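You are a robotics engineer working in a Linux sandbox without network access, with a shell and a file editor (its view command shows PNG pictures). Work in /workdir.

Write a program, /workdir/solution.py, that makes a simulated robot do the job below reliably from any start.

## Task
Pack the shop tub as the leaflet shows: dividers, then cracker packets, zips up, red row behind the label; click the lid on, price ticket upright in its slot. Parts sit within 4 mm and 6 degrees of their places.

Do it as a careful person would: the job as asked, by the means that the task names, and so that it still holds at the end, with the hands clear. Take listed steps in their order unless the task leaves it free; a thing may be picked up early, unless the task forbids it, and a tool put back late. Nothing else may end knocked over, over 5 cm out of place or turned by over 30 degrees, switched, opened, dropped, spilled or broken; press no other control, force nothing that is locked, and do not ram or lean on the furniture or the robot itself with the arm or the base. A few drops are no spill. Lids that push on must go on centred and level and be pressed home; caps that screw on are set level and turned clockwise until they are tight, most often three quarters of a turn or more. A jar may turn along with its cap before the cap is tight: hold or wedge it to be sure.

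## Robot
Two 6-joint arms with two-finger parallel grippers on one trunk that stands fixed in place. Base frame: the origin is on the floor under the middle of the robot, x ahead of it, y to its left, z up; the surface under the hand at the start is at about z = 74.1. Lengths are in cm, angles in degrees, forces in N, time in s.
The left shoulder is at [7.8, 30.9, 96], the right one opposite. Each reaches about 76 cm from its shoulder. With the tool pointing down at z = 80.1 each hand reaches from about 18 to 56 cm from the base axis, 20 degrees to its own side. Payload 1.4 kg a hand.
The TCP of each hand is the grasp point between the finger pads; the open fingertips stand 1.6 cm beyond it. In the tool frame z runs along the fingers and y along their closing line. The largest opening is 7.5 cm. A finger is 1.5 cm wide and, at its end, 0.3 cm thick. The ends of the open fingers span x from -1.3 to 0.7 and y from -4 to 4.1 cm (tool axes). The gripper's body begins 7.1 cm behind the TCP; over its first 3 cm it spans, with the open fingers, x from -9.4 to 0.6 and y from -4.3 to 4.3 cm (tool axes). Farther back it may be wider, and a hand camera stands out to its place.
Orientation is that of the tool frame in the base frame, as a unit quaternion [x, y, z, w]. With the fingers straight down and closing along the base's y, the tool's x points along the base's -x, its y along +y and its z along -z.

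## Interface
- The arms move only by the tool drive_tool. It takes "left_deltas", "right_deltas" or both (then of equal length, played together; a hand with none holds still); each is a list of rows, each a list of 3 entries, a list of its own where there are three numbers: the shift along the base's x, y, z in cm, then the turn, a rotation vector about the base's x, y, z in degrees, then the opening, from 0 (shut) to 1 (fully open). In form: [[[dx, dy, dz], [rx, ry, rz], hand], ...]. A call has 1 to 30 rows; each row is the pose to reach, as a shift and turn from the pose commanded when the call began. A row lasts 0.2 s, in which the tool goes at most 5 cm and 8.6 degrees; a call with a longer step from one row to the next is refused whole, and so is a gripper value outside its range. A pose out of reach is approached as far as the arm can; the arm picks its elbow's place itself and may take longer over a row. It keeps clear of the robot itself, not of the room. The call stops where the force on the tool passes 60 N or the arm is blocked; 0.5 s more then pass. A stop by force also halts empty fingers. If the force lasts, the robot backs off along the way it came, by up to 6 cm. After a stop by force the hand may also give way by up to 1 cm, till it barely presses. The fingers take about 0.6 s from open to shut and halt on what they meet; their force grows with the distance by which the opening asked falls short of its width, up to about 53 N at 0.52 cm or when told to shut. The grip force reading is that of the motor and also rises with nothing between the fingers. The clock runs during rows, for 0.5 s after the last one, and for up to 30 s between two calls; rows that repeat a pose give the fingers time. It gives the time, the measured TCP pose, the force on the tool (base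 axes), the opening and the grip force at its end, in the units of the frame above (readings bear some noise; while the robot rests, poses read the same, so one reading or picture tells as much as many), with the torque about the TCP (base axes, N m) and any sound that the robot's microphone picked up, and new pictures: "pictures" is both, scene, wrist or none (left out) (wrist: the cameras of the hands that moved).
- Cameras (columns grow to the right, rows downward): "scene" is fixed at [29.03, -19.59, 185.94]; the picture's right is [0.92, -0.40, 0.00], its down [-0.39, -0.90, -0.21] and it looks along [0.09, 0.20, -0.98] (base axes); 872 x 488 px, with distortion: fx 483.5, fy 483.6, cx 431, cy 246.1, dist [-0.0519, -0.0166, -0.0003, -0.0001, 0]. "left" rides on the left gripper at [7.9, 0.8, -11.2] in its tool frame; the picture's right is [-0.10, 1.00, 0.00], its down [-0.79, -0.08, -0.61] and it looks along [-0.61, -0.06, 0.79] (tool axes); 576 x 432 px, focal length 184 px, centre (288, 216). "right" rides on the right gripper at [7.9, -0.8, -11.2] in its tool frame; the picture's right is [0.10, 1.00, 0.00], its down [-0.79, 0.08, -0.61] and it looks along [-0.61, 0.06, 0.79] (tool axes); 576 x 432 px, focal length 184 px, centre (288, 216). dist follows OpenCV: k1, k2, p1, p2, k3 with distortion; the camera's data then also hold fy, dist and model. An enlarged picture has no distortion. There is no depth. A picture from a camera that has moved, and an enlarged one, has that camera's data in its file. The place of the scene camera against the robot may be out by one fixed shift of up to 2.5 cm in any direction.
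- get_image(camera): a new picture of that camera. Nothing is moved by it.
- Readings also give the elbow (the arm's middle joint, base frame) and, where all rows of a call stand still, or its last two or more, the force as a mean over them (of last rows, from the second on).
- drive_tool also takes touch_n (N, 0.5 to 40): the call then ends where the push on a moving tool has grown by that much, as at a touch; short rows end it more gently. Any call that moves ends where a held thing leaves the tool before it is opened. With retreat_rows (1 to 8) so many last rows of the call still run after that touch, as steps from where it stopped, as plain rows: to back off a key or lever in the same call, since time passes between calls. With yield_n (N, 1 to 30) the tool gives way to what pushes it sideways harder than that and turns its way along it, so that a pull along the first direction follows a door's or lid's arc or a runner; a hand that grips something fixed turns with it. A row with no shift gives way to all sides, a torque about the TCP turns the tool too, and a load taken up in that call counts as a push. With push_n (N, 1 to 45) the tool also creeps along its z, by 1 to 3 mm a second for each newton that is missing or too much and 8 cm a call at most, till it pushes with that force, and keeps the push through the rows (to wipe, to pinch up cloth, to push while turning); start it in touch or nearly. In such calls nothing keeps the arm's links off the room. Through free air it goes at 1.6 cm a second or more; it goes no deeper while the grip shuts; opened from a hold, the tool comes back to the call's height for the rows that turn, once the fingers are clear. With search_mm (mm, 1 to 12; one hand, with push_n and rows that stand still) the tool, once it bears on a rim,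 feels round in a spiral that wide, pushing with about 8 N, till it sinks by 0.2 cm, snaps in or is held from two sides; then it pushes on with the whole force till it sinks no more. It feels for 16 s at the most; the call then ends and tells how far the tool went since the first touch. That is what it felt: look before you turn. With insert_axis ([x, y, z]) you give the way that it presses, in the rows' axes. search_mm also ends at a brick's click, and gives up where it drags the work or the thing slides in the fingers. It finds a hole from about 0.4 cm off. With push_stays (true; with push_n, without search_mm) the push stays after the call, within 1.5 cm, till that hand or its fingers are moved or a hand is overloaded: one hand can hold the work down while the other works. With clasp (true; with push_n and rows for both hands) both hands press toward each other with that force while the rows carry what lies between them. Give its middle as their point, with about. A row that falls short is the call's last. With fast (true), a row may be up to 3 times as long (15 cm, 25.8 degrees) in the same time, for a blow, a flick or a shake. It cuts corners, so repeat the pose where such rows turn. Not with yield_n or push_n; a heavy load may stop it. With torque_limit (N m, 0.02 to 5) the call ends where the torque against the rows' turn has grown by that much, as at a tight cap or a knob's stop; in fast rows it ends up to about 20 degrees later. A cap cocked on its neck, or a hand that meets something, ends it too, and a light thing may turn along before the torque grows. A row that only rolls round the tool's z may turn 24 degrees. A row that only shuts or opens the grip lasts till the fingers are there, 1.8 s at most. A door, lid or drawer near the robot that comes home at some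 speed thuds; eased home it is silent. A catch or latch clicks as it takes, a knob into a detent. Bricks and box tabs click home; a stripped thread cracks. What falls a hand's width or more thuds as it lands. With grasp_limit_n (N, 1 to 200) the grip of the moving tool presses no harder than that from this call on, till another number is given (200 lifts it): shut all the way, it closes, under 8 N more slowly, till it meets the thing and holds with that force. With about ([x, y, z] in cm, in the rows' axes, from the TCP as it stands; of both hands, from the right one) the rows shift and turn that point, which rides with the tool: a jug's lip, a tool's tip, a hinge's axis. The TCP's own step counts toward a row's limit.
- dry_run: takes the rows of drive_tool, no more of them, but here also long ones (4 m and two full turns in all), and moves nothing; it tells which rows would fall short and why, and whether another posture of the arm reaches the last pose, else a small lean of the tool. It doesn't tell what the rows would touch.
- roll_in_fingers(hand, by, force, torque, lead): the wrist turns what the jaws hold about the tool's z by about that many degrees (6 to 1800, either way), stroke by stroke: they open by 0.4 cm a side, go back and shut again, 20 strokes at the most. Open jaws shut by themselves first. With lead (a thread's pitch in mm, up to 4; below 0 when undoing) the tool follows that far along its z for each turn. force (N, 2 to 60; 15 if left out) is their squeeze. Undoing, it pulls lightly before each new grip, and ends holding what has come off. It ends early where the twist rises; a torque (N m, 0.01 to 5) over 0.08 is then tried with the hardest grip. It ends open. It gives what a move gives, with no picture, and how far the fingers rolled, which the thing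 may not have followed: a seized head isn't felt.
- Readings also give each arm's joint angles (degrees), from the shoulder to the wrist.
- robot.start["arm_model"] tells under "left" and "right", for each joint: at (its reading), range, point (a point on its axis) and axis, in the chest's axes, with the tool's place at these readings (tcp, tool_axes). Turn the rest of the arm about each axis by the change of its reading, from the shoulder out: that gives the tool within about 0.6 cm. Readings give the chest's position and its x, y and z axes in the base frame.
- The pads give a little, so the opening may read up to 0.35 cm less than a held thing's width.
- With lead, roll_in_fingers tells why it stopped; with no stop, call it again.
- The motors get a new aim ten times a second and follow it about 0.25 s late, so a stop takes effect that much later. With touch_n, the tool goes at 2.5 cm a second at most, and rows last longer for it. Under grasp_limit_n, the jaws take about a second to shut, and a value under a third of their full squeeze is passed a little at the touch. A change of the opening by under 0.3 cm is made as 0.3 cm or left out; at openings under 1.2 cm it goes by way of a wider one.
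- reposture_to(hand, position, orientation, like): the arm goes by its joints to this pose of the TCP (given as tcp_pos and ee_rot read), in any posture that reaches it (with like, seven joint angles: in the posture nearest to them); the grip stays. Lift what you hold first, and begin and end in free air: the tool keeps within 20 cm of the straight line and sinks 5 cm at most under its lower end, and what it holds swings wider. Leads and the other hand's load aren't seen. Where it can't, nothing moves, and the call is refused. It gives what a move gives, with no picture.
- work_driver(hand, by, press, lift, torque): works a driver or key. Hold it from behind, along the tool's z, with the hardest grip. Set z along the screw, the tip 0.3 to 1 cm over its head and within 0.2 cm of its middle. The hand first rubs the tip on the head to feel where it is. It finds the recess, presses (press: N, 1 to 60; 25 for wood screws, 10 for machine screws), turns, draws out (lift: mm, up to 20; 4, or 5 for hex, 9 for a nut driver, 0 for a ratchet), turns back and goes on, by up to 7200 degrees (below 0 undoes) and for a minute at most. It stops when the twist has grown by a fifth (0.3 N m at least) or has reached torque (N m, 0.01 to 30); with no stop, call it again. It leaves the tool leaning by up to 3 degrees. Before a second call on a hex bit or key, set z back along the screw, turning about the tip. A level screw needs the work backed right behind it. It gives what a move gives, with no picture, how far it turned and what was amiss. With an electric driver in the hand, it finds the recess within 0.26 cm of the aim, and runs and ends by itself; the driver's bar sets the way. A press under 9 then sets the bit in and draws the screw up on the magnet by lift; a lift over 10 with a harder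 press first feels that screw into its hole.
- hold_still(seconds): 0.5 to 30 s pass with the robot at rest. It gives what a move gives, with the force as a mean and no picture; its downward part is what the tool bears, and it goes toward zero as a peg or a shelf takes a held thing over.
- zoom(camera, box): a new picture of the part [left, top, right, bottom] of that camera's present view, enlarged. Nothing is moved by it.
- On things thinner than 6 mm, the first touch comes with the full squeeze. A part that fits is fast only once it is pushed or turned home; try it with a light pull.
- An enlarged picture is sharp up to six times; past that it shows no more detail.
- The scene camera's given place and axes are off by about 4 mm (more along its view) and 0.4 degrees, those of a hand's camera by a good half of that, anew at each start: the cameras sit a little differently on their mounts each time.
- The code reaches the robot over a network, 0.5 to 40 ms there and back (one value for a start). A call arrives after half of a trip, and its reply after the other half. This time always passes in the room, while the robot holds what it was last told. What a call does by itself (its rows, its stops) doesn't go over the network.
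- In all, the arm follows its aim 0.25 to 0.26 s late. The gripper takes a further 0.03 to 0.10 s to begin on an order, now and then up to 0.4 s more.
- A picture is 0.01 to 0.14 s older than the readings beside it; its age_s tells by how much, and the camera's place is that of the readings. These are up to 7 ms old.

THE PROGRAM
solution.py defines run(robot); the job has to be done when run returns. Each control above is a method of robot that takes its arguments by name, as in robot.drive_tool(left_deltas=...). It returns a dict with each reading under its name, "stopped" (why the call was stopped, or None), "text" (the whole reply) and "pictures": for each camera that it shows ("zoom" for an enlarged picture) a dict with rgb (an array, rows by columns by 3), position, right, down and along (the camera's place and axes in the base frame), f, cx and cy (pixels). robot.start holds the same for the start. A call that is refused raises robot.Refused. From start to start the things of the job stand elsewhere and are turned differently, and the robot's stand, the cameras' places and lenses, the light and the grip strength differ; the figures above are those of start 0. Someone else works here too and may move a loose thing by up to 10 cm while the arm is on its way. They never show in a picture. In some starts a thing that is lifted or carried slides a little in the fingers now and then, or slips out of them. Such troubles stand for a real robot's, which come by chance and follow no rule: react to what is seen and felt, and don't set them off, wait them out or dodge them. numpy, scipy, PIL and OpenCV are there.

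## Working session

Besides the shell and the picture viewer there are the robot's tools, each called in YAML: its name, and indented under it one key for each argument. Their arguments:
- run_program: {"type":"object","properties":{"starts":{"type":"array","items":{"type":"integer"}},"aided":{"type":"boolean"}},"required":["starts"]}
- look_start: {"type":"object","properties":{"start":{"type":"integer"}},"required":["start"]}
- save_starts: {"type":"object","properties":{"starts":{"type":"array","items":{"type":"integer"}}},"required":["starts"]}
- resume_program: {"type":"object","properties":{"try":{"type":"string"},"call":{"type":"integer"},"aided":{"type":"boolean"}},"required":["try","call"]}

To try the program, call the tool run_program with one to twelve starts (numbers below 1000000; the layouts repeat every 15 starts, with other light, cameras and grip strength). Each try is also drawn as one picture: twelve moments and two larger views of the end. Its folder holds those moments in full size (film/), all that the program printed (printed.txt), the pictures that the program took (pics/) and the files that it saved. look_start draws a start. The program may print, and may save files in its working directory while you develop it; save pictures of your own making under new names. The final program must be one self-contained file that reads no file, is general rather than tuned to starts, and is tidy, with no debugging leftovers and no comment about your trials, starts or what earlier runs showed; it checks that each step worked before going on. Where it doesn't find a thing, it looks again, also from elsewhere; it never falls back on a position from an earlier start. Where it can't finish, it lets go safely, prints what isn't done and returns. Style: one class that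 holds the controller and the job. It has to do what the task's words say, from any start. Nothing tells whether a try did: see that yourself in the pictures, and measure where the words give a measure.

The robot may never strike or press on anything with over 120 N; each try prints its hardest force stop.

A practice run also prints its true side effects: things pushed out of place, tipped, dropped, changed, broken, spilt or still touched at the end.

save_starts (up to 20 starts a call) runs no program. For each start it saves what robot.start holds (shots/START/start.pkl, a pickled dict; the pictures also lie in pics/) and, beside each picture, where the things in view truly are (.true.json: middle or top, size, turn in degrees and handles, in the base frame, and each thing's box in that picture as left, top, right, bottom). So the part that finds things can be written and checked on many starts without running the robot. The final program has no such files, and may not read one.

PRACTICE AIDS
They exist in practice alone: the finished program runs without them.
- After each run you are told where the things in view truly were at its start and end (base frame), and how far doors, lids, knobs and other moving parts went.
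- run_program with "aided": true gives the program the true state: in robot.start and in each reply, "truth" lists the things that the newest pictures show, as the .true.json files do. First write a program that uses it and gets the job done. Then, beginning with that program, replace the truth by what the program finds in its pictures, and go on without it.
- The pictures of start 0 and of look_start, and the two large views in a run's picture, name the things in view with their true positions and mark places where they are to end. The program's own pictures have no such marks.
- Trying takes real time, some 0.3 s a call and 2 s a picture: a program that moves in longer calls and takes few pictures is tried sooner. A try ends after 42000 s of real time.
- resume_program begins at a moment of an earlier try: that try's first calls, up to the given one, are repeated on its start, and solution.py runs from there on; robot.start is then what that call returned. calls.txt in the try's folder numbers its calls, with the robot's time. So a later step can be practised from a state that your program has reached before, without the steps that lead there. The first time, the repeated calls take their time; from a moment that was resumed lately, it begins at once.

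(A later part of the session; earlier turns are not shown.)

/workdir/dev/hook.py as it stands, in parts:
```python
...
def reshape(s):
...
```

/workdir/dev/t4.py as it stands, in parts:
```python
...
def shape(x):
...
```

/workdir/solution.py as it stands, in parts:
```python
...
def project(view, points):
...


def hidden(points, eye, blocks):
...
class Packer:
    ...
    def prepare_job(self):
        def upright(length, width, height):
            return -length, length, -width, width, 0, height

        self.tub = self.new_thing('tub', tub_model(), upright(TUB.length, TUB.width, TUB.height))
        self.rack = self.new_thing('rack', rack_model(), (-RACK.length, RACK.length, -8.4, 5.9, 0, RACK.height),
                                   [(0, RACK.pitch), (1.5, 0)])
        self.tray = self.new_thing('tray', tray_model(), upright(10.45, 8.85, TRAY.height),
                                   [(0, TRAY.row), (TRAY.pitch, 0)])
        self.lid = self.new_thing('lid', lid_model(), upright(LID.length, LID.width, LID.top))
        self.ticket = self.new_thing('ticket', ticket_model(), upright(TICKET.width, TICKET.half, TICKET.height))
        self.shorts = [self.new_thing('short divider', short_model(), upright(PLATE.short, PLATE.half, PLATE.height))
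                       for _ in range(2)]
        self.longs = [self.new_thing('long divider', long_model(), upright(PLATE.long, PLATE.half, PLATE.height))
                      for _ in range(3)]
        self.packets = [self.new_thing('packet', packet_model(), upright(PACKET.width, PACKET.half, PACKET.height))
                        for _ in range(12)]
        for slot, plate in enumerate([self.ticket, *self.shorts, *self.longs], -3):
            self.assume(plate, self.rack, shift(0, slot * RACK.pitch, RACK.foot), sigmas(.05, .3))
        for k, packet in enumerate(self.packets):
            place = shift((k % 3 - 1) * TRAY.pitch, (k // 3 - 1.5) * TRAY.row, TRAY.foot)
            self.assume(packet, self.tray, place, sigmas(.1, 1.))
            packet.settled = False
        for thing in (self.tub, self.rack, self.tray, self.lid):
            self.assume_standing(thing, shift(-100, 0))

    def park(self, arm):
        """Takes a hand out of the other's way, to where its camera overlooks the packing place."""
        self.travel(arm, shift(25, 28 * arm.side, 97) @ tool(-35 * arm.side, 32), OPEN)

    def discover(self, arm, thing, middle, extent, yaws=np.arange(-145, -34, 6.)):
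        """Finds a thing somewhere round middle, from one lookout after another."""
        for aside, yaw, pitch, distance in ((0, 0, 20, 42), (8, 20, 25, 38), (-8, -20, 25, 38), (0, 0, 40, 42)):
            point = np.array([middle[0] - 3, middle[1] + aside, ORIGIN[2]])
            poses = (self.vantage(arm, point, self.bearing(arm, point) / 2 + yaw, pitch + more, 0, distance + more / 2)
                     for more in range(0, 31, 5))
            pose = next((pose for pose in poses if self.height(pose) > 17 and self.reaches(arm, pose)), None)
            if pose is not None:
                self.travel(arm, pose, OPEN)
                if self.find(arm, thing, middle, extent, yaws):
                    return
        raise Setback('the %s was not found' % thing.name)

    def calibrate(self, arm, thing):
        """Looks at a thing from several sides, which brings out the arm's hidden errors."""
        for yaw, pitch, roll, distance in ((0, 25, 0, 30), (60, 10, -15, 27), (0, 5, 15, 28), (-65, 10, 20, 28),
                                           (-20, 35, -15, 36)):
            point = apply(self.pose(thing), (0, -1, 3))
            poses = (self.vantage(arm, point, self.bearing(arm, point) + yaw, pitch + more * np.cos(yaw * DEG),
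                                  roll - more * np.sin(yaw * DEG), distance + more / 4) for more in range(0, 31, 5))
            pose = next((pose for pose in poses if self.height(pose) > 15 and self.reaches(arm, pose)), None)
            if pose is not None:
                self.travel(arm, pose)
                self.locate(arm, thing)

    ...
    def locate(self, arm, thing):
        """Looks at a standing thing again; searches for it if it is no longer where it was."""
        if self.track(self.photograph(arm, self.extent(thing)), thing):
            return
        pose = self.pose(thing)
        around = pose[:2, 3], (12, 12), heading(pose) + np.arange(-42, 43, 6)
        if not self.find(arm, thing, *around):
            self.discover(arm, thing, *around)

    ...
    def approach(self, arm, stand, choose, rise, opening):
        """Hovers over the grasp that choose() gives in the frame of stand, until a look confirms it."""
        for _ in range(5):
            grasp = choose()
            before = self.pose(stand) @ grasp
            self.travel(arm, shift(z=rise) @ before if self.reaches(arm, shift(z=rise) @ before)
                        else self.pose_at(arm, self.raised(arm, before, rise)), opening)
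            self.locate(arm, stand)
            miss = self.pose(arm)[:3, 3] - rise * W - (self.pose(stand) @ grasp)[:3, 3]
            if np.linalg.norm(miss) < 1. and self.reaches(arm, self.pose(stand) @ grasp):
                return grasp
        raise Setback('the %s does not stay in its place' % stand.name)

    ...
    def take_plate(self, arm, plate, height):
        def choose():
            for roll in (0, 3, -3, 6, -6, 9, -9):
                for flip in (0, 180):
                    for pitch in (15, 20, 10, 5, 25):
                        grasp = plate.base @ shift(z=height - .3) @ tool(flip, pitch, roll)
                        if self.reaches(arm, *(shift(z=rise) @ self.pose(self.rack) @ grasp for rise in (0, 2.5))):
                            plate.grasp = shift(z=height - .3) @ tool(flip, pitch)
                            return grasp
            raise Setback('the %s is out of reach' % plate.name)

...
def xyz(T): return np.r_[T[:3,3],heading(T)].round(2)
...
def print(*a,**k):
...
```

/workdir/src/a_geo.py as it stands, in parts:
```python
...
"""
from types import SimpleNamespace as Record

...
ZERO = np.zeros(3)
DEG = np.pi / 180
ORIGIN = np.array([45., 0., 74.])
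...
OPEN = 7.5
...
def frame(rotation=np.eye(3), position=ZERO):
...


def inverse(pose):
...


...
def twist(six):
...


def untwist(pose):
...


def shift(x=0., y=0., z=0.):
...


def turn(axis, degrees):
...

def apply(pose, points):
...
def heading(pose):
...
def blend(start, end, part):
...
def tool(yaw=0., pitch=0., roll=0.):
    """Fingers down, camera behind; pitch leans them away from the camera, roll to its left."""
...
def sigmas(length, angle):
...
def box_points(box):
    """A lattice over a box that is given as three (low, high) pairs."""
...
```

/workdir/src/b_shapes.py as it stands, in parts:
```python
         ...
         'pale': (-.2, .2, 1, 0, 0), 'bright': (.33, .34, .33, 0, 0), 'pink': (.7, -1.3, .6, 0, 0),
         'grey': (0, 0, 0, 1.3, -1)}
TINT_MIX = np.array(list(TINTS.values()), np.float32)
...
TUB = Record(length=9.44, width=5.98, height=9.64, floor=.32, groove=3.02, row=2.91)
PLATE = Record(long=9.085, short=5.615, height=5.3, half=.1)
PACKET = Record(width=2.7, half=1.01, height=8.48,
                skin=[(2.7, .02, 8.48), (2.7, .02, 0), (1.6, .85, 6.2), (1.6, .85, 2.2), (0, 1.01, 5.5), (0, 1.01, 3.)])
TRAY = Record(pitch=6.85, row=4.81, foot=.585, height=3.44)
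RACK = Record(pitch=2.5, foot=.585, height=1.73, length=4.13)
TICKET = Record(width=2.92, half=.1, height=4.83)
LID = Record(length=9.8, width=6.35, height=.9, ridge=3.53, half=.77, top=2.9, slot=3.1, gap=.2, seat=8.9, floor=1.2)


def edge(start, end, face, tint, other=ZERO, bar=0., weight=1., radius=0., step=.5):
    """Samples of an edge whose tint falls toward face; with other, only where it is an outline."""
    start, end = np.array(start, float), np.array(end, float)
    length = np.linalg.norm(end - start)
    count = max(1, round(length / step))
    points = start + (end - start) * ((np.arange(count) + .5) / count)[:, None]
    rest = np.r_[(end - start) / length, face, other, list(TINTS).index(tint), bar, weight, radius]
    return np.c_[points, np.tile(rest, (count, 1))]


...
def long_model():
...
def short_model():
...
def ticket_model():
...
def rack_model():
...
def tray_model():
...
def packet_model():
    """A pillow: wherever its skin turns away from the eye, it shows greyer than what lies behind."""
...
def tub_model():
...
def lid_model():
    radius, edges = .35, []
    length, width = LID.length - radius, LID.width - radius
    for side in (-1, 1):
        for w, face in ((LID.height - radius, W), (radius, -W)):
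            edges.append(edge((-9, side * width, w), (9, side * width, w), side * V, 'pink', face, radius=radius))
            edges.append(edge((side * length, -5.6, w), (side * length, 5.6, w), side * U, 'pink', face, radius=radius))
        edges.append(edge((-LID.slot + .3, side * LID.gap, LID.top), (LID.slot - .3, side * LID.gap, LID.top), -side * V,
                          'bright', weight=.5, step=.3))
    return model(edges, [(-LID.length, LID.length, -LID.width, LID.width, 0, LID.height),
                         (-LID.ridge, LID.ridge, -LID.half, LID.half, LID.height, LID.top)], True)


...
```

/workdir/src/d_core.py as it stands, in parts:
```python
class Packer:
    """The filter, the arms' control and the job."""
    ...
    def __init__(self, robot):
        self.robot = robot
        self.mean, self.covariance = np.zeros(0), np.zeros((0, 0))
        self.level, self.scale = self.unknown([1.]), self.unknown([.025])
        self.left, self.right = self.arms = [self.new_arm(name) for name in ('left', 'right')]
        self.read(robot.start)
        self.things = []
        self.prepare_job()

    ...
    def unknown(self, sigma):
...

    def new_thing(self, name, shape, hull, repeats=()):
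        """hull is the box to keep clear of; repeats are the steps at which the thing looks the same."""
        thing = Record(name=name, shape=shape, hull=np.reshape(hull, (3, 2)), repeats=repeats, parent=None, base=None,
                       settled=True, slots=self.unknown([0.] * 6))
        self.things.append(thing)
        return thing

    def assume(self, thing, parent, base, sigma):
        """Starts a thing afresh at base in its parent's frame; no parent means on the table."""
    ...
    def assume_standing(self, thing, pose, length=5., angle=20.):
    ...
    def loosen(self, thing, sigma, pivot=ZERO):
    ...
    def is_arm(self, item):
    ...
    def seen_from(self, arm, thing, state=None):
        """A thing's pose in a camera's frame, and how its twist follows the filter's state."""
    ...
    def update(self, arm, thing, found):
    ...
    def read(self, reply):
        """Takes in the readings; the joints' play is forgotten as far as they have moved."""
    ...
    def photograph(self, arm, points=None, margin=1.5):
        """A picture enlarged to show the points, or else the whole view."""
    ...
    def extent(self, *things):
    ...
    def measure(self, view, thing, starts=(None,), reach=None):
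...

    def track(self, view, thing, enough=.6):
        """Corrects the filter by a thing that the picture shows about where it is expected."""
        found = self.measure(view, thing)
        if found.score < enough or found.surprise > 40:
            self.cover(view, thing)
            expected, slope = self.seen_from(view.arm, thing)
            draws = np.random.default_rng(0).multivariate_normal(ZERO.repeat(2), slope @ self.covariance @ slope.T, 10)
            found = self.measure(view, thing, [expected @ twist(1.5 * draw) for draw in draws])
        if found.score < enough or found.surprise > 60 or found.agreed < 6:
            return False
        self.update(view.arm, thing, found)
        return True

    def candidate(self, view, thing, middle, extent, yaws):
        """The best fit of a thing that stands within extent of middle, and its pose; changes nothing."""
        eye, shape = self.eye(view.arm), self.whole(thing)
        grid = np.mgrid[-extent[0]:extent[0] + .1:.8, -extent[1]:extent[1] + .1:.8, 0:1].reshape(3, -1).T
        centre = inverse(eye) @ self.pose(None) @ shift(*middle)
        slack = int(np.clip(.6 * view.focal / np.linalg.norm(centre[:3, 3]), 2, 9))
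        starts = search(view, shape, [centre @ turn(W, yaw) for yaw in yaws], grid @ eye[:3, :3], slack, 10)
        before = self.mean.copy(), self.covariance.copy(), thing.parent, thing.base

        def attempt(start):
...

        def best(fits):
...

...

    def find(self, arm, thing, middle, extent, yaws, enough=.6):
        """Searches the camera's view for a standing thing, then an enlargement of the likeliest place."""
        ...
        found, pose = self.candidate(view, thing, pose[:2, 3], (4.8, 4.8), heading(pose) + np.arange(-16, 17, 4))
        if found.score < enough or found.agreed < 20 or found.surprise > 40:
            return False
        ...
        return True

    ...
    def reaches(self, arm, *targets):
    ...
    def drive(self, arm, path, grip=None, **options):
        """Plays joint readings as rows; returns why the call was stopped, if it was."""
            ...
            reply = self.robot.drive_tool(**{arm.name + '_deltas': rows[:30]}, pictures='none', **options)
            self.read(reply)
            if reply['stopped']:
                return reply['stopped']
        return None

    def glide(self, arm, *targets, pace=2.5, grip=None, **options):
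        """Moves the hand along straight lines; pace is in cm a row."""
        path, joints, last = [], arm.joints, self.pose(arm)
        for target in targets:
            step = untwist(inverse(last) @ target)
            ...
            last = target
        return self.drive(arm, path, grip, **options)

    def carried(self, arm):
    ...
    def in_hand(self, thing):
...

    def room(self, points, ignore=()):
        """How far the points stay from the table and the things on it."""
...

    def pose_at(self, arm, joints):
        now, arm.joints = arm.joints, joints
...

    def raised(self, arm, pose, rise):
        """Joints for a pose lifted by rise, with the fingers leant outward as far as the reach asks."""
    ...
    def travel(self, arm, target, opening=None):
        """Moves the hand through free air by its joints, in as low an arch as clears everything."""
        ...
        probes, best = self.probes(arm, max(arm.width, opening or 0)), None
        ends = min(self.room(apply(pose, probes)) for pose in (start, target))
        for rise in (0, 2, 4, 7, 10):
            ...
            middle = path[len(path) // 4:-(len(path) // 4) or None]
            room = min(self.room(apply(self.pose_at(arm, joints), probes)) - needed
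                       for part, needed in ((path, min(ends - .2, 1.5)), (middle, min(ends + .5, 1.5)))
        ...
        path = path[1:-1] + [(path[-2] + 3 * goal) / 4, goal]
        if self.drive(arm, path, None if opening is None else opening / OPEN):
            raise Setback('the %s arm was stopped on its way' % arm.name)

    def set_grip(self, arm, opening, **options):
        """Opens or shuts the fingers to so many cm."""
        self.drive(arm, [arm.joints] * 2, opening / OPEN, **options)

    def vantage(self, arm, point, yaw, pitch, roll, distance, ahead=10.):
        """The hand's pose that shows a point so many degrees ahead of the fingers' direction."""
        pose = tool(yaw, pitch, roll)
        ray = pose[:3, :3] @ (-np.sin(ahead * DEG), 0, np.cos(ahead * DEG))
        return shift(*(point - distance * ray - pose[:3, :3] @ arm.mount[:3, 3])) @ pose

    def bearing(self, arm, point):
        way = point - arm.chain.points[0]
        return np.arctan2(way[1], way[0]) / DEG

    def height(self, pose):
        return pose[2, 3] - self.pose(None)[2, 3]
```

View /workdir/pics/t1.png

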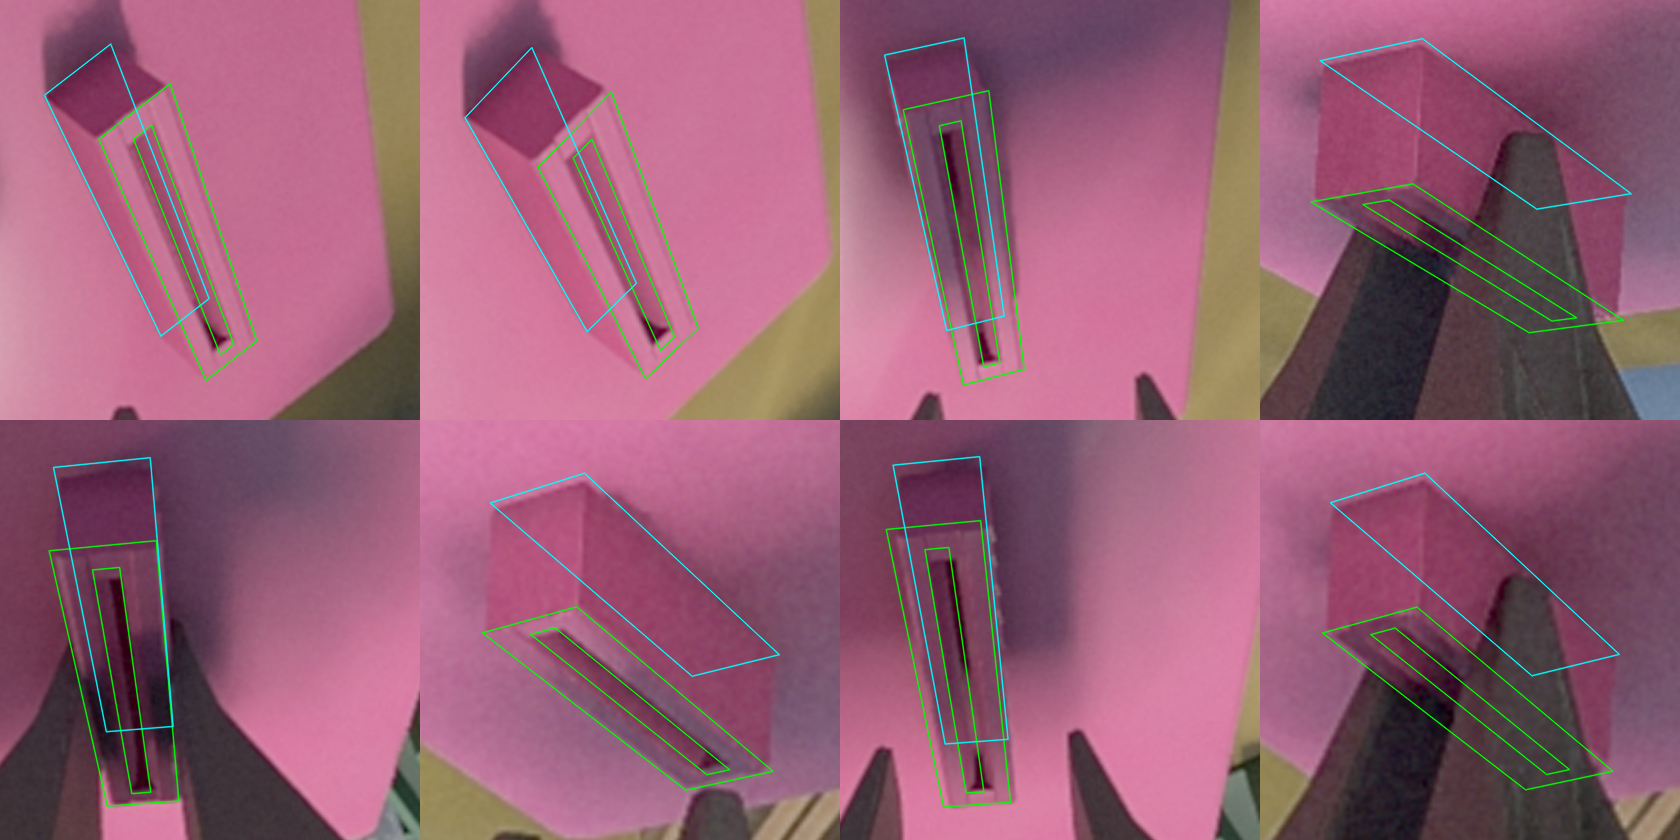

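```bash
cd /workdir && cp -r src dev/src_ctx2 && python3 - <<'EOF'
p='src/b_shapes.py'; t=open(p).read()
t=t.replace("'grey': (0, 0, 0, 1.3, -1)}","'dark': (-.5, -.25, -.25, 0, 0), 'grey': (0, 0, 0, 1.3, -1)}")
t=t.replace("""        edges.append(edge((-LID.slot + .3, side * LID.gap, LID.top), (LID.slot - .3, side * LID.gap, LID.top), -side * V,
                          'bright', weight=.5, step=.3))
""","""    edges.append(edge((-2.7, 0, LID.top - .05), (2.7, 0, LID.top - .05), V, 'dark', bar=.3, step=.25))
""").replace(", slot=3.1, gap=.2, seat=8.9, floor=1.2)",", seat=8.9, floor=1.2)")
t=t.replace("skin=[(2.7, .02, 8.48), (2.7, .02, 0), (1.6, .85, 6.2), (1.6, .85, 2.2), (0, 1.01, 5.5), (0, 1.01, 3.)])",
 "skin=[(2.7, .02, 8.48), (2.7, .02, 0), (1.4, .75, 0), (2.15, .7, 1.1), (1.4, .75, 5.5), (0, 1., 2.), (0, 1., 5.3)])")
t=t.replace("def edge(start","""COLOURS = {'red': (.07, .0), 'orange': (.05, -.04), 'green': (-.03, -.05), 'white': (0, 0)}


def edge(start""",1).replace("floor=1.2)\n\n\nCOLOURS","floor=1.2)\nCOLOURS")
open(p,'w').write(t)

p='src/d_core.py'; t=open(p).read()
old=t[t.index("    def track(self"):t.index("    def candidate(self")]
new='''    def jolt(self, thing):
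        """Allows for a slip of a thing in the fingers, or for a nudge where it stands."""
        if self.is_arm(thing.parent):
            self.loosen(thing, sigmas((.5, .05, .5), (1, 6, 1)), thing.grasp[:3, 3])
        else:
            self.loosen(thing, sigmas((.4, .4, 0), (0, 0, 2.5)) if thing.parent is None else sigmas(.3, 3))

    def track(self, view, thing):
        """Corrects the filter by a thing that the picture shows about where it is expected."""
        found = self.measure(view, thing)
        before = self.covariance.copy()
        if found.score < .95:
            self.jolt(thing)
            expected, slope = self.seen_from(view.arm, thing)
            draws = np.random.default_rng(0).multivariate_normal(ZERO.repeat(2), slope @ self.covariance @ slope.T, 8)
            moved = self.measure(view, thing, [None] + [expected @ twist(1.2 * draw) for draw in draws])
            if moved.agreed > 1.12 * found.agreed + 2 and moved.score > found.score or found.surprise > 50:
                found = moved
            else:
                self.covariance = before.copy()
        if found.score < thing.enough or found.surprise > 50 or found.agreed < 6:
            self.covariance = before
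            return False
        self.update(view.arm, thing, found)
        return True

'''
t=t.replace(old,new)
t=t.replace('''    def new_thing(self, name, shape, hull, repeats=()):
        """hull is the box to keep clear of; repeats are the steps at which the thing looks the same."""
        thing = Record(name=name, shape=shape, hull=np.reshape(hull, (3, 2)), repeats=repeats, parent=None, base=None,
                       settled=True, slots=self.unknown([0.] * 6))
''','''    def new_thing(self, name, shape, hull, repeats=(), enough=.6, **handling):
        """hull is the box to keep clear of; repeats are the steps at which the thing looks the same."""
        thing = Record(name=name, shape=shape, hull=np.reshape(hull, (3, 2)), repeats=repeats, enough=enough,
                       parent=None, base=None, settled=True, slots=self.unknown([0.] * 6), **handling)
''')
t=t.replace("def find(self, arm, thing, middle, extent, yaws, enough=.6):","def find(self, arm, thing, middle, extent, yaws):").replace("if found.score < enough or found.agreed < 20","if found.score < thing.enough or found.agreed < 20")
t=t.replace("""            self.read(reply)
            if reply['stopped']:
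                return reply['stopped']
""","""            self.read(reply)
            self.heard += reply.get('heard') or ''
            if 'left the tool' in (reply['stopped'] or ''):
                raise Slipped('a thing slipped out of the %s hand' % arm.name)
            if reply['stopped']:
                return reply['stopped']
""").replace("        self.things = []\n","        self.things, self.heard = [], ''\n")
t=t.replace('''    def glide(self, arm, *targets, pace=2.5, grip=None, **options):
        """Moves the hand along straight lines; pace is in cm a row."""
        path, joints, last = [], arm.joints, self.pose(arm)
''','''    def glide(self, arm, *targets, pace=2.5, wait=0, **options):
        """Moves the hand along straight lines after wait rows; pace is in cm a row."""
        path, joints, last = [arm.joints] * wait, arm.joints, self.pose(arm)
''').replace("        return self.drive(arm, path, grip, **options)\n","        return self.drive(arm, path, **options)\n")
old=t[t.index("    def room(self"):t.index("    def pose_at(self")]
new='''    def room(self, points, *ignore):
        """How far the points stay from the things on the table."""
        least = np.inf
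        for thing in self.things:
            if not self.is_arm(thing.parent) and not any(thing is other for other in ignore):
                local = apply(inverse(self.pose(thing)), points)
                least = min(least, np.maximum(thing.hull[:, 0] - local, local - thing.hull[:, 1]).max(1).min())
        return least

    def headroom(self, points, *ignore):
        return min(self.room(points, *ignore), points[:, 2].min() - self.pose(None)[2, 3])

'''
t=t.replace(old,new).replace("ends = min(self.room(","ends = min(self.headroom(").replace("room = min(self.room(apply(self.pose_at","room = min(self.headroom(apply(self.pose_at")
t=t.replace('''        if self.drive(arm, path, None if opening is None else opening / OPEN):
            raise Setback('the %s arm was stopped on its way' % arm.name)
''','''        if self.drive(arm, path, None if opening is None else opening / OPEN):
            raise Setback('the %s arm was stopped on its way' % arm.name)

    def above(self, arm, pose, rise):
        """The pose lifted by rise, or by as much of it as the arm reaches."""
        for part in (1, .8, .6, .4, .2):
            joints = self.raised(arm, pose, rise * part)
            if joints is not None:
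                return self.pose_at(arm, joints)
        return pose

    def lift(self, arm, straight, rise):
        """Takes the hand up by rise, of which the first part is straight up."""
        pose = self.pose(arm)
        first = [shift(z=straight) @ pose] if self.reaches(arm, shift(z=straight) @ pose) else []
        self.glide(arm, *first, self.above(arm, pose, rise), pace=1.6)

    def press(self, arm, force, rows=8):
        self.drive(arm, [arm.joints] * rows, push_n=force, insert_axis=[0, 0, -1])

    def relax(self, arm):
        """Eases off a press, by which the soft joints have been bent."""
        for _ in range(4):
            if arm.force[2] > 7:
                self.glide(arm, shift(z=(arm.force[2] - 3) / 25) @ self.pose(arm), pace=.6)
''')
open(p,'w').write(t)
EOF
cat > src/e_job.py <<'EOF'

    # ------------------------------------------------------------ survey

    def prepare_job(self):
        def upright(length, width, height):
            return -length, length, -width, width, 0, height

        def plate(name, shape, length, height):
            return self.new_thing(name, shape, upright(length, PLATE.half, height), arm=self.left, bite=-.3,
                                  opening=1.6, release=1.2, squeeze=200, rolls=9)

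        self.tub = self.new_thing('tub', tub_model(), upright(TUB.length, TUB.width, TUB.height), enough=.55)
        self.rack = self.new_thing('rack', rack_model(), (-RACK.length, RACK.length, -8.4, 5.9, 0, RACK.height),
                                   [(0, RACK.pitch), (1.5, 0)])
        self.tray = self.new_thing('tray', tray_model(), upright(10.45, 8.85, TRAY.height),
                                   [(0, TRAY.row), (TRAY.pitch, 0)], enough=.5)
        self.lid = self.new_thing('lid', lid_model(), upright(LID.length, LID.width, LID.top), arm=self.left,
                                  bite=-.1, opening=3., release=3., squeeze=200, rolls=21)
        self.ticket = plate('ticket', ticket_model(), TICKET.width, TICKET.height)
        self.shorts = [plate('short divider', short_model(), PLATE.short, PLATE.height) for _ in range(2)]
        self.longs = [plate('long divider', long_model(), PLATE.long, PLATE.height) for _ in range(3)]
        self.packets = [self.new_thing('packet', packet_model(), upright(PACKET.width, PACKET.half, PACKET.height),
                                       enough=.35, arm=self.right, bite=.3, opening=2.4, release=1., squeeze=15,
                                       rolls=6) for _ in range(12)]
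        for slot, part in enumerate([self.ticket, *self.shorts, *self.longs], -3):
            part.home = self.rack, shift(0, slot * RACK.pitch, RACK.foot)
            self.assume(part, *part.home, sigmas(.05, .3))
        for k, part in enumerate(self.packets):
            part.home = self.tray, shift((k % 3 - 1) * TRAY.pitch, (k // 3 - 1.5) * TRAY.row, TRAY.foot)
            part.settled = False
            self.assume(part, *part.home, sigmas(.1, 1.))
        for thing in (self.tub, self.rack, self.tray, self.lid):
            self.assume_standing(thing, shift(-100, 0))
        self.tints, self.site = [], None

    def other(self, arm):
        return self.left if arm is self.right else self.right

    def parts_of(self, stand):
        return [part for part in self.things if part.parent is stand]

    def park(self, arm):
        """Takes a hand out of the other's way, to where its camera overlooks the packing place."""
        post = shift(28, 25 * arm.side, 106) @ tool(-34 * arm.side, 42)
        if np.linalg.norm(self.pose(arm)[:3, 3] - post[:3, 3]) > 3:
            self.travel(arm, post, None if self.carried(arm) else 1.2)

    def discover(self, arm, thing, middle, extent, yaws=np.arange(-145, -34, 6.)):
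        """Finds a thing somewhere round middle, from one lookout after another."""
        for aside, yaw, pitch, distance in ((0, 0, 20, 42), (8, 20, 25, 38), (-8, -20, 25, 38), (0, 0, 40, 42)):
            point = np.array([middle[0] - 3, middle[1] + aside, ORIGIN[2]])
            poses = (self.vantage(arm, point, self.bearing(arm, point) / 2 + yaw, pitch + more, 0, distance + more / 2)
                     for more in range(0, 31, 5))
            pose = next((pose for pose in poses if self.height(pose) > 17 and self.reaches(arm, pose)), None)
            if pose is not None:
                self.travel(arm, pose, None if self.carried(arm) else OPEN)
                if self.find(arm, thing, middle, extent, yaws):
                    return
        raise Setback('the %s was not found' % thing.name)

    def overlook(self, arm, thing, yaw, pitch, roll, distance):
        """Takes a camera over a thing, from the side that yaw gives, leaning as the reach asks."""
        point = apply(self.pose(thing), (0, -1, 3))
        bearing = self.bearing(arm, point)
        poses = (self.vantage(arm, point, bearing + yaw, pitch + more * np.cos(yaw * DEG),
                              roll - more * np.sin(yaw * DEG), distance + more / 4) for more in range(0, 31, 5))
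        pose = next((pose for pose in poses if self.height(pose) > 15 and self.reaches(arm, pose)), None)
        if pose is not None:
            self.travel(arm, pose)
        return pose is not None

    def calibrate(self, arm, thing):
        """Looks at a thing from several sides, which brings out the arm's hidden errors."""
        for side in ((0, 25, 0, 30), (60, 10, -15, 27), (0, 5, 15, 28), (-65, 10, 20, 28), (-20, 35, -15, 36)):
            if self.overlook(arm, thing, *side):
                self.locate(arm, thing)

    def sample_tints(self, view):
        """The colour that shines through each packet's shoulder, and on how many px it shows."""
        u, w = np.mgrid[-1.6:1.7:.15, 5.4:7.3:.15].reshape(2, -1)
        picture, samples = np.log(cv2.GaussianBlur(view.rgb, (0, 0), 1.5) + 5), np.zeros((12, 3))
        for sample, packet in zip(samples, self.packets):
            pose = inverse(self.eye(view.arm)) @ self.pose(packet)
            eye = inverse(pose)[:3, 3] - (0, 0, 6.5)
            points = apply(pose, np.c_[u, np.sign(eye[1]) * np.minimum((8.3 - w) / 2.4, .9), w])
            spots = project(view, points)
            clear = ((spots > 2) & (spots < np.array(picture.shape[1::-1]) - 3)).all(1)
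            self.cover(view, packet)
            for cover, blocks in view.covers:
                clear &= ~hidden(apply(inverse(cover), points), inverse(cover)[:3, 3], blocks + (-.2, .2))
            if clear.sum() > 20:
                red, green, blue = picture[tuple(spots[clear].round().astype(int).T[::-1])].T
                facing = max(abs(eye[1]) / np.linalg.norm(eye) - .15, 0)
                sample[:] = np.mean(red - green), np.mean(blue - green), clear.mean() * facing
        self.tints.append(samples)

    def sort_packets(self):
        """Tells the packets' colours, three of each, from as many looks as it takes to be sure."""
        arm, names = self.right, np.repeat(list(COLOURS), 3)
        wanted = np.array([COLOURS[name] for name in names])
        wanted -= wanted.mean(0)
        for count, (yaw, pitch, distance) in enumerate(((0, 25, 34), (-20, 15, 32), (20, 35, 36), (25, 15, 30),
                                                        (-25, 30, 34), (0, 40, 38))):
            facing = heading(self.pose(self.tray)) + 90 - self.bearing(arm, self.pose(self.tray)[:3, 3])
            if self.overlook(arm, self.tray, facing + yaw, pitch, 0, distance):
                self.locate(arm, self.tray)
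                self.sample_tints(self.photograph(arm, np.vstack([apply(self.pose(p), (0, 0, 7)) for p in self.packets]), 3.))
            if len(self.tints) < 3:
                continue
            samples, tints = np.array(self.tints)[..., :2], np.zeros((12, 2))
            weights = np.array(self.tints)[..., 2:] + 1e-6
            for _ in range(8):
                casts = ((samples - tints) * weights).sum(1, keepdims=True) / weights.sum(1, keepdims=True)
                tints = ((samples - casts) * weights).sum(0) / weights.sum(0)
            tints = (tints - tints.mean(0)) * wanted.std() / tints.std(0).mean()
            costs = np.linalg.norm(tints[:, None] - wanted, axis=2)
            chosen = linear_sum_assignment(costs ** 2)[1]
            for packet, name in zip(self.packets, names[chosen]):
                packet.name = name + ' packet'
            print('TINTS', ''.join(n[0] for n in names[chosen]), (tints * 100).round(1).tolist(), weights.sum(0).ravel())
            if (names[costs.argmin(1)] == names[chosen]).all() and weights.sum(0).min() > .2:
                return

    def survey(self):
        for arm in self.arms:
            self.park(arm)
        self.discover(self.right, self.tray, (50, -27), (14, 22))
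        self.calibrate(self.right, self.tray)
        self.sort_packets()
        self.discover(self.right, self.tub, (55, 0), (12, 20))
        self.park(self.right)
        self.discover(self.left, self.rack, (50, 32), (16, 24))
        self.calibrate(self.left, self.rack)
        self.discover(self.left, self.lid, (70, 35), (17, 21))
        self.discover(self.left, self.tub, (55, 0), (12, 20))

    def locate(self, arm, thing):
        """Looks at a standing thing again; searches for it if it is no longer where it was."""
        if self.track(self.photograph(arm, self.extent(thing)), thing):
            return
        pose = self.pose(thing)
        around = pose[:2, 3], (12, 12), heading(pose) + np.arange(-42, 43, 6)
        if not self.find(arm, thing, *around):
            self.discover(arm, thing, *around)

    # ------------------------------------------------------------ shifting things on the table

    def approach(self, arm, stand, choose, rise, opening):
        """Hovers over the grasp that choose() gives in the frame of stand, until a look confirms it."""
        for _ in range(5):
            grasp = choose()
            if grasp is None:
                raise OutOfReach('the %s is out of reach' % stand.name)
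            before = self.pose(stand) @ grasp
            self.travel(arm, self.above(arm, before, rise), opening)
            hover = self.pose(arm)
            self.locate(arm, stand)
            moved = untwist(inverse(before) @ self.pose(stand) @ grasp) / sigmas(1, 6)
            stayed = np.linalg.norm(self.pose(arm)[:3, 3] - hover[:3, 3]) < 1.5
            if np.linalg.norm(moved) < 1 and stayed and self.reaches(arm, self.pose(stand) @ grasp):
                return grasp
        raise Setback('the %s does not stay in its place' % stand.name)

    def descend(self, arm, target, touch=12):
        """Comes down on a pose from straight above; returns by how much it was stopped short."""
        over = shift(z=2.5) @ target
        self.glide(arm, over if self.reaches(arm, over) else self.above(arm, target, 2.5))
        if self.glide(arm, target, touch_n=touch):
            return self.pose(arm)[2, 3] - target[2, 3]
        return 0.

    def berth(self, stand, *poses):
        """How far a stand would stay from the other things on its way through the poses."""
        points = box_points(stand.hull)
        way = [blend(a, b, part) for a, b in zip(poses, poses[1:]) for part in np.linspace(.15, 1, 7)] or poses
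        return self.room(np.vstack([apply(pose, points) for pose in way]), stand, *self.parts_of(stand))

    def first_grip(self, arm, stand, grasps, opening, *poses):
        """The first grasp that the arm reaches with the stand at each pose, clear of the other things."""
        probes = self.probes(arm, opening)
        for grasp in grasps:
            if (all(self.reaches(arm, pose @ grasp, shift(z=1.5) @ pose @ grasp) for pose in poses)
                    and self.headroom(apply(poses[0] @ grasp, probes), stand) > .15):
                return grasp
        return None

    def slide(self, arm, stand, goal, grasps, opening):
        """Takes a stand by a wall and slides it to goal, round whatever is in the way."""
        self.park(self.other(arm))
        grasp = self.approach(arm, stand, lambda: self.first_grip(arm, stand, grasps, opening, self.pose(stand), goal),
                              7., opening)
        start = self.pose(stand)
        if self.descend(arm, start @ grasp) > .5:
            self.lift(arm, 3, 7)
            return
        detours = [blend(start, goal, .5)] + [shift(x, y) @ blend(start, goal, part) for part in (0, .5)
                                               for x in (-3, -7) for y in (0, -3, 3)]
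        detour = max((pose for pose in detours if self.reaches(arm, pose @ grasp)),
                     key=lambda pose: min(self.berth(stand, start, pose, goal), 1.5), default=start)
        self.set_grip(arm, 0, grasp_limit_n=30)
        try:
            self.glide(arm, *(shift(z=.3) @ pose @ grasp for pose in (start, detour, goal)), goal @ grasp, pace=1.)
        except Slipped:
            pass
        self.set_grip(arm, opening)
        self.assume_standing(stand, self.pose(arm) @ inverse(grasp), 1., 6.)
        self.lift(arm, 3, 9)
        self.locate(arm, stand)

    def fetch_tub(self):
        """Brings the tub to a place where both hands reach all of it."""
        tub = self.tub
        if self.site is None:
            self.site = max((self.pose(None) @ shift(x, y) @ turn(W, -90) for x in (37, 35.5, 34) for y in (-1, 1, -3)),
                            key=lambda pose: min(self.berth(tub, pose), 3.5))
        for _ in range(4):
            if (np.abs(untwist(inverse(self.site) @ self.pose(tub)) / sigmas(1.5, 7)) < 1).all():
                return
            depth = -.3 if any(part.arm is self.right for part in self.parts_of(tub)) else .7
            for most in range(15, 51, 5):
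                choices = [(arm, [shift(-arm.side * (TUB.length - .1), v, TUB.height - depth) @ tool(90, 0, 0)
                                  @ turn(V, pitch) @ turn(U, roll) for pitch in range(15, most + 1, 5)
                                  for roll in (0,) for v in (0, -TUB.row)]) for arm in self.arms if not self.carried(arm)]
                choices = [(arm, grasps) for arm, grasps in choices
                           if self.first_grip(arm, tub, grasps, 2.6, shift(1.5) @ self.pose(tub), self.site) is not None]
                if choices:
                    break
            else:
                raise Setback('the tub is out of reach')
            arm = choices[0][0]
            grasps = [shift(-arm.side * (TUB.length - .1), v, TUB.height - depth) @ tool(90, pitch)
                      for pitch in range(15, 51, 5) for v in (0, -TUB.row)]
            try:
                self.slide(arm, tub, self.site, grasps, 2.6)
            except OutOfReach:
                continue
            self.locate(self.other(arm), tub)
        raise Setback('the tub could not be brought to the packing place')

    def slide_tray(self, goal):
        """Slides the tray by the front wall of an empty pocket."""
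        pockets = [packet.home[1] for packet in self.packets if packet.parent is not self.tray]
        grasps = [pocket @ shift(u, -1.38, TRAY.height - TRAY.foot - .2) @ tool(flip, pitch)
                  for pocket in pockets for flip, u in ((180, 1.5), (0, -1.5), (0, 0)) for pitch in (15, 25)]
        self.slide(self.right, self.tray, goal, grasps, 1.8)

    def bring_tray(self):
        """Slides the tray as little as it takes to have all its packets within reach."""
        tray, arm = self.tray, self.right
        start = self.pose(tray)
        tops = [packet.home[1] @ shift(z=PACKET.height + 2.5) for packet in self.parts_of(tray)]

        def fault(way):
            pose = shift(*way) @ start
            far = sum(not any(self.reaches(arm, pose @ top @ tool(flip, 15)) for flip in (180, 0)) for top in tops)
            return 10 * far + 100 * (self.berth(tray, start, pose) < 1.5) + np.hypot(way[0], 1.5 * way[1])

        self.slide_tray(shift(*min(((x, y) for x in range(-12, 1, 2) for y in range(-10, 5, 2)), key=fault)) @ start)

    def drag(self, arm, thing, spot, way):
        """Draws a flat thing over the table with the shut fingertips pressed on a spot of it."""
        def choose():
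            pose = self.pose(thing)
            point = apply(pose, spot)
            for tilt in range(0, 56, 5):
                lean = turn(W, self.bearing(arm, point)) @ turn(V, -tilt) @ tool(-90 * arm.side, 15)
                hand = shift(*(point - 1.6 * lean[:3, 2])) @ lean
                if self.reaches(arm, shift(z=2) @ hand, shift(z=-1) @ hand, shift(*way) @ hand):
                    return inverse(pose) @ hand
            return None

        grasp = self.approach(arm, thing, choose, 5., 0.)
        self.descend(arm, shift(z=-.6) @ self.pose(thing) @ grasp, 5)
        start = self.pose(arm)
        self.glide(arm, shift(*way) @ start, pace=.8, wait=6, push_n=6, insert_axis=[0, 0, -1])
        self.assume_standing(thing, shift(*(self.pose(arm) - start)[:2, 3]) @ self.pose(thing), 1.2, 7.)
        self.lift(arm, 2, 7)
        self.locate(arm, thing)

    def drag_rack(self, goal):
        for _ in range(4):
            way = (goal - self.pose(self.rack))[:3, 3] * (1, 1, 0)
            if np.linalg.norm(way) < 1.5:
                return
            self.drag(self.left, self.rack, (0, 0, RACK.height), way * min(1, 9 / np.linalg.norm(way)))

    def bring_lid(self):
        """Draws the lid in until its ridge can be taken, and the rack too where that is in the way."""
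        lid, arm = self.lid, self.left
        for _ in range(8):
            pose = self.pose(lid)
            inward = -turn(W, self.bearing(arm, pose[:3, 3]))[:3, 0]
            ways = np.arange(0, 26.)
            rolls = [self.least_roll(lid, shift(*way * inward) @ pose) for way in ways]
            free = next((way - 1 for way in ways[1:] if self.berth(lid, shift(*way * inward) @ pose) < 1.2), ways[-1])
            enough, easy = (next((way for way, roll in zip(ways, rolls) if roll <= most), ways[-1])
                            for most in (lid.rolls - 3, 6))
            print('lid', xyz(pose), 'free', free, 'enough', enough, 'easy', easy, rolls[0])
            if rolls[0] <= 9 or (rolls[0] <= lid.rolls and free < 3):
                return
            if free < enough:
                self.drag_rack(shift(*min(easy - free + 1, 12) * inward) @ self.pose(self.rack))
            else:
                spot = np.clip(pose[:3, :3].T @ inward * 4.5, (-8, -5, 0), (8, 5, 0)) + LID.height * W
                self.drag(arm, lid, spot, min(easy, free, 9) * inward)
        raise Setback('the lid could not be drawn within reach')

    # ------------------------------------------------------------ taking and setting parts

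    def grasps(self, part, pose):
        """The reachable grasps on the top of a part at this pose, those with the least roll first."""
        arm, top = part.arm, shift(z=part.hull[2, 1] + part.bite)
        for roll in range(0, part.rolls + 1, 3):
            for flip in (0, 180)[::arm.side]:
                outward = np.sign((pose @ tool(flip))[:2, 1] @ turn(W, self.bearing(arm, pose[:3, 3]))[:2, 0])
                for pitch in (15, 20, 25, 10):
                    grasp = top @ tool(flip, pitch, outward * roll)
                    if self.reaches(arm, pose @ grasp, shift(z=2) @ pose @ grasp):
                        yield roll, grasp, top @ tool(flip, pitch)

    def least_roll(self, part, pose):
        return next(self.grasps(part, pose), (90,))[0]

    def facing(self, part, pose, grasp):
        """The way round, of the two that look alike, in which the arm can hold a part at this pose."""
        return next((half for half in (np.eye(4), turn(W, 180)) if self.reaches(part.arm, pose @ half @ grasp)), None)

    def take(self, part, host, hover):
        """Takes a part by its top, in a way that lets the arm bring it to hover in the host's frame."""
        arm, stand = part.arm, part.parent or part

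        def choose():
            for _, grasp, held in self.grasps(part, self.pose(part)):
                if self.facing(part, shift(.7) @ self.pose(host) @ hover, held) is not None:
                    part.grasp = held
                    return inverse(self.pose(stand)) @ self.pose(part) @ grasp
            return None

        self.park(self.other(arm))
        grasp = self.approach(arm, stand, choose, 5., part.opening)
        if self.descend(arm, self.pose(stand) @ grasp) < .45:
            self.set_grip(arm, 0, grasp_limit_n=part.squeeze)
            if arm.width > .025:
                part.settled = False
                self.assume(part, arm, inverse(part.grasp), np.zeros(6))
                self.loosen(part, sigmas((.25, .05, .25), (.7, 2., .7)), part.grasp[:3, 3])
                self.lift(arm, 3, 7)
                return True
            self.set_grip(arm, part.release)
        self.lift(arm, 3, 6)
        return False

    def inspect(self, part, host, goal, eyes):
        """How far a part is from goal in the host's frame, or None if no camera shows the part."""
        seen = False
        for eye in eyes:
            view = self.photograph(eye, self.extent(host, part), 1.)
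            self.track(view, host)
            seen |= self.track(view, part)
        miss = untwist(inverse(self.pose(host) @ goal) @ self.pose(part))
        print('   miss', miss / sigmas(1, 1), 'own', self.mean[part.slots] / sigmas(1, 1), seen)
        return miss

    def bring(self, part, host, goal, **options):
        return self.glide(part.arm, self.pose(host) @ goal @ inverse(self.in_hand(part)), **options)

    def align(self, part, host, goal, tolerance, eyes):
        """Brings a held part to goal in the host's frame, by looking and correcting."""
        for _ in range(4):
            if (np.abs(self.inspect(part, host, goal, eyes)) < tolerance).all():
                return
            self.bring(part, host, goal)

    def carry(self, part, host, place, rise):
        """Takes a part and carries it to rise above its place; returns the place as the part faces."""
        arm = part.arm
        for _ in range(5):
            if part.parent is not arm and not self.take(part, host, shift(z=rise) @ place):
                continue
            half = self.facing(part, self.pose(host) @ shift(z=rise) @ place, inverse(self.in_hand(part)))
            before = self.pose(host)
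            if half is not None:
                self.travel(arm, before @ shift(z=rise) @ place @ half @ inverse(self.in_hand(part)))
            if host is self.tub:
                self.locate(self.other(arm), host)
                if half is None or np.linalg.norm((self.pose(host) - before)[:2, 3]) > 1.5:
                    self.fetch_tub()
                    continue
            return place @ half
        raise Setback('the %s could not be taken' % part.name)

    def let_go(self, part, host, place):
        arm = part.arm
        self.relax(arm)
        self.set_grip(arm, part.release)
        self.assume(part, host, place, sigmas((.15, .1, .3), (1.5, 2, 1)))
        self.lift(arm, 5, 8)

    def insert(self, part, host, place, stages, slack):
        """Lowers a part into its place, setting it straight at each (rise, tolerance) of the stages."""
        arm = part.arm
        eyes = self.other(arm), arm
        for _ in range(4):
            place = self.carry(part, host, place, stages[0][0]) if part.parent is not arm else place
            for count, (rise, tolerance) in enumerate(stages):
                if count:
                    self.bring(part, host, shift(z=rise) @ place, touch_n=8)
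                self.align(part, host, shift(z=rise) @ place, tolerance, eyes)
            self.bring(part, host, place, touch_n=8)
            if (np.abs(self.inspect(part, host, place, eyes)) < slack).all():
                self.let_go(part, host, place)
                if (np.abs(self.inspect(part, host, place, eyes)) < slack).all():
                    return
            else:
                self.bring(part, host, shift(z=stages[0][0]) @ place)
        raise Setback('the %s does not go into its place' % part.name)

    # ------------------------------------------------------------ the job

    def set_divider(self, plate, place):
        stages = [(TUB.height + .5, sigmas((.12, .2, .4), (2, 1.2, 1.5))),
                  (PLATE.height + .7, sigmas((.1, .1, .4), (2, 1, 1.)))]
        self.insert(plate, self.tub, place, stages, sigmas((.35, .3, .3), (4, 2.5, 3)))

    def set_packet(self, colour, place):
        waiting = [packet for packet in self.parts_of(self.tray) if packet.name.startswith(colour)]
        packet = min(waiting, key=lambda packet: packet.home[1][1, 3])
        if self.least_roll(packet, shift(.5) @ self.pose(packet)) > packet.rolls:
            self.tray_home = self.tray_home if self.tray_home is not None else self.pose(self.tray)
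            self.bring_tray()
        stages = [(TUB.height + .5, sigmas((.15, .2, .5), (2, 2, 3)))]
        self.insert(packet, self.tub, place, stages, sigmas((.5, .5, .4), (5, 5, 6)))

    def close_lid(self):
        lid, tub, arm = self.lid, self.tub, self.left
        self.park(self.right)
        self.discover(arm, lid, self.pose(lid)[:2, 3], (12, 12), heading(self.pose(lid)) + np.arange(-42, 43, 6))
        self.bring_lid()
        place = self.carry(lid, tub, shift(z=LID.seat), 3.)
        eyes = self.right, arm
        self.align(lid, tub, shift(z=3) @ place, sigmas((.2, .2, .5), (1.5, 1.5, 1.5)), eyes)
        self.bring(lid, tub, shift(z=1.3) @ place, touch_n=8)
        self.align(lid, tub, shift(z=1.3) @ place, sigmas((.1, .1, .3), (1, 1, .7)), eyes)
        self.bring(lid, tub, place, touch_n=8, pace=.3)
        self.heard = ''
        for force in (12, 28, 45):
            self.press(arm, force, 12)
            print('press', force, self.heard, arm.force)
            if self.heard:
                break
        self.let_go(lid, tub, place)
        self.jolt(tub)
        self.inspect(lid, tub, place, eyes)

    def set_ticket(self):
        rise = LID.top - LID.floor
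        stages = [(rise + 1.2, sigmas((.15, .15, .4), (2, 1, 1.5))), (rise + .4, sigmas((.07, .06, .2), (2, 1, .8)))]
        self.insert(self.ticket, self.lid, shift(z=LID.floor), stages, sigmas((.3, .2, .3), (4, 3, 3)))

    def steps(self):
        floor = shift(z=TUB.floor)
        self.tray_home = None
        yield 'survey', self.survey
        yield 'tub', self.fetch_tub
        for plate, u in zip(self.shorts[::-1], (TUB.groove, -TUB.groove)):
            yield 'short divider', partial(self.set_divider, plate, floor @ shift(u) @ turn(W, 90))
        for plate, v in zip(self.longs, (TUB.row, 0, -TUB.row)):
            yield 'long divider', partial(self.set_divider, plate, floor @ shift(0, v))
        for row, colour in enumerate(COLOURS):
            for u in (6.12, 0, -6.12):
                yield colour + ' packet', partial(self.set_packet, colour, floor @ shift(u, (row - 1.5) * TUB.row))
        if self.tray_home is not None:
            yield 'tray', partial(self.slide_tray, self.tray_home)
        rack_home = self.pose(self.rack)
        yield 'lid', self.close_lid
        yield 'ticket', self.set_ticket
        yield 'rack', partial(self.drag_rack, rack_home)
        for arm in self.arms:
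            yield 'park', partial(self.park, arm)
EOF
cat > src/z_end.py <<'EOF'


class Setback(Exception):
    """A step that did not work out."""


class OutOfReach(Setback):
    """A thing stands where the hand cannot take it."""


class Slipped(Setback):
    """A thing has left the fingers."""


def run(robot):
    Packer(robot).work()
EOF
sed -i 's/^from types import SimpleNamespace as Record/from functools import partial\nfrom types import SimpleNamespace as Record/' src/a_geo.py
git -C /workdir init -q 2>/dev/null; grep -n "take_plate\|shorts" dev/src_ctx2/e_job.py | head; grep -n "seat_divider" runs/010_start0/solution.py
```

```text
15:        self.shorts = [self.new_thing('short divider', short_model(), upright(PLATE.short, PLATE.half, PLATE.height))
21:        for slot, plate in enumerate([self.ticket, *self.shorts, *self.longs], -3):
129:    def take_plate(self, arm, plate, height):
164:        self.take_plate(arm, plate, PLATE.height)
927:    def seat_divider(self, plate, place):
1024:        s.seat_divider(p,shift((1-2*k)*TUB.groove,0,TUB.floor)@turn(W,90)); s.save('short%d'%k)
1026:        s.seat_divider(p,shift(0,(1-k)*TUB.row,TUB.floor)); s.save('long%d'%k)
```

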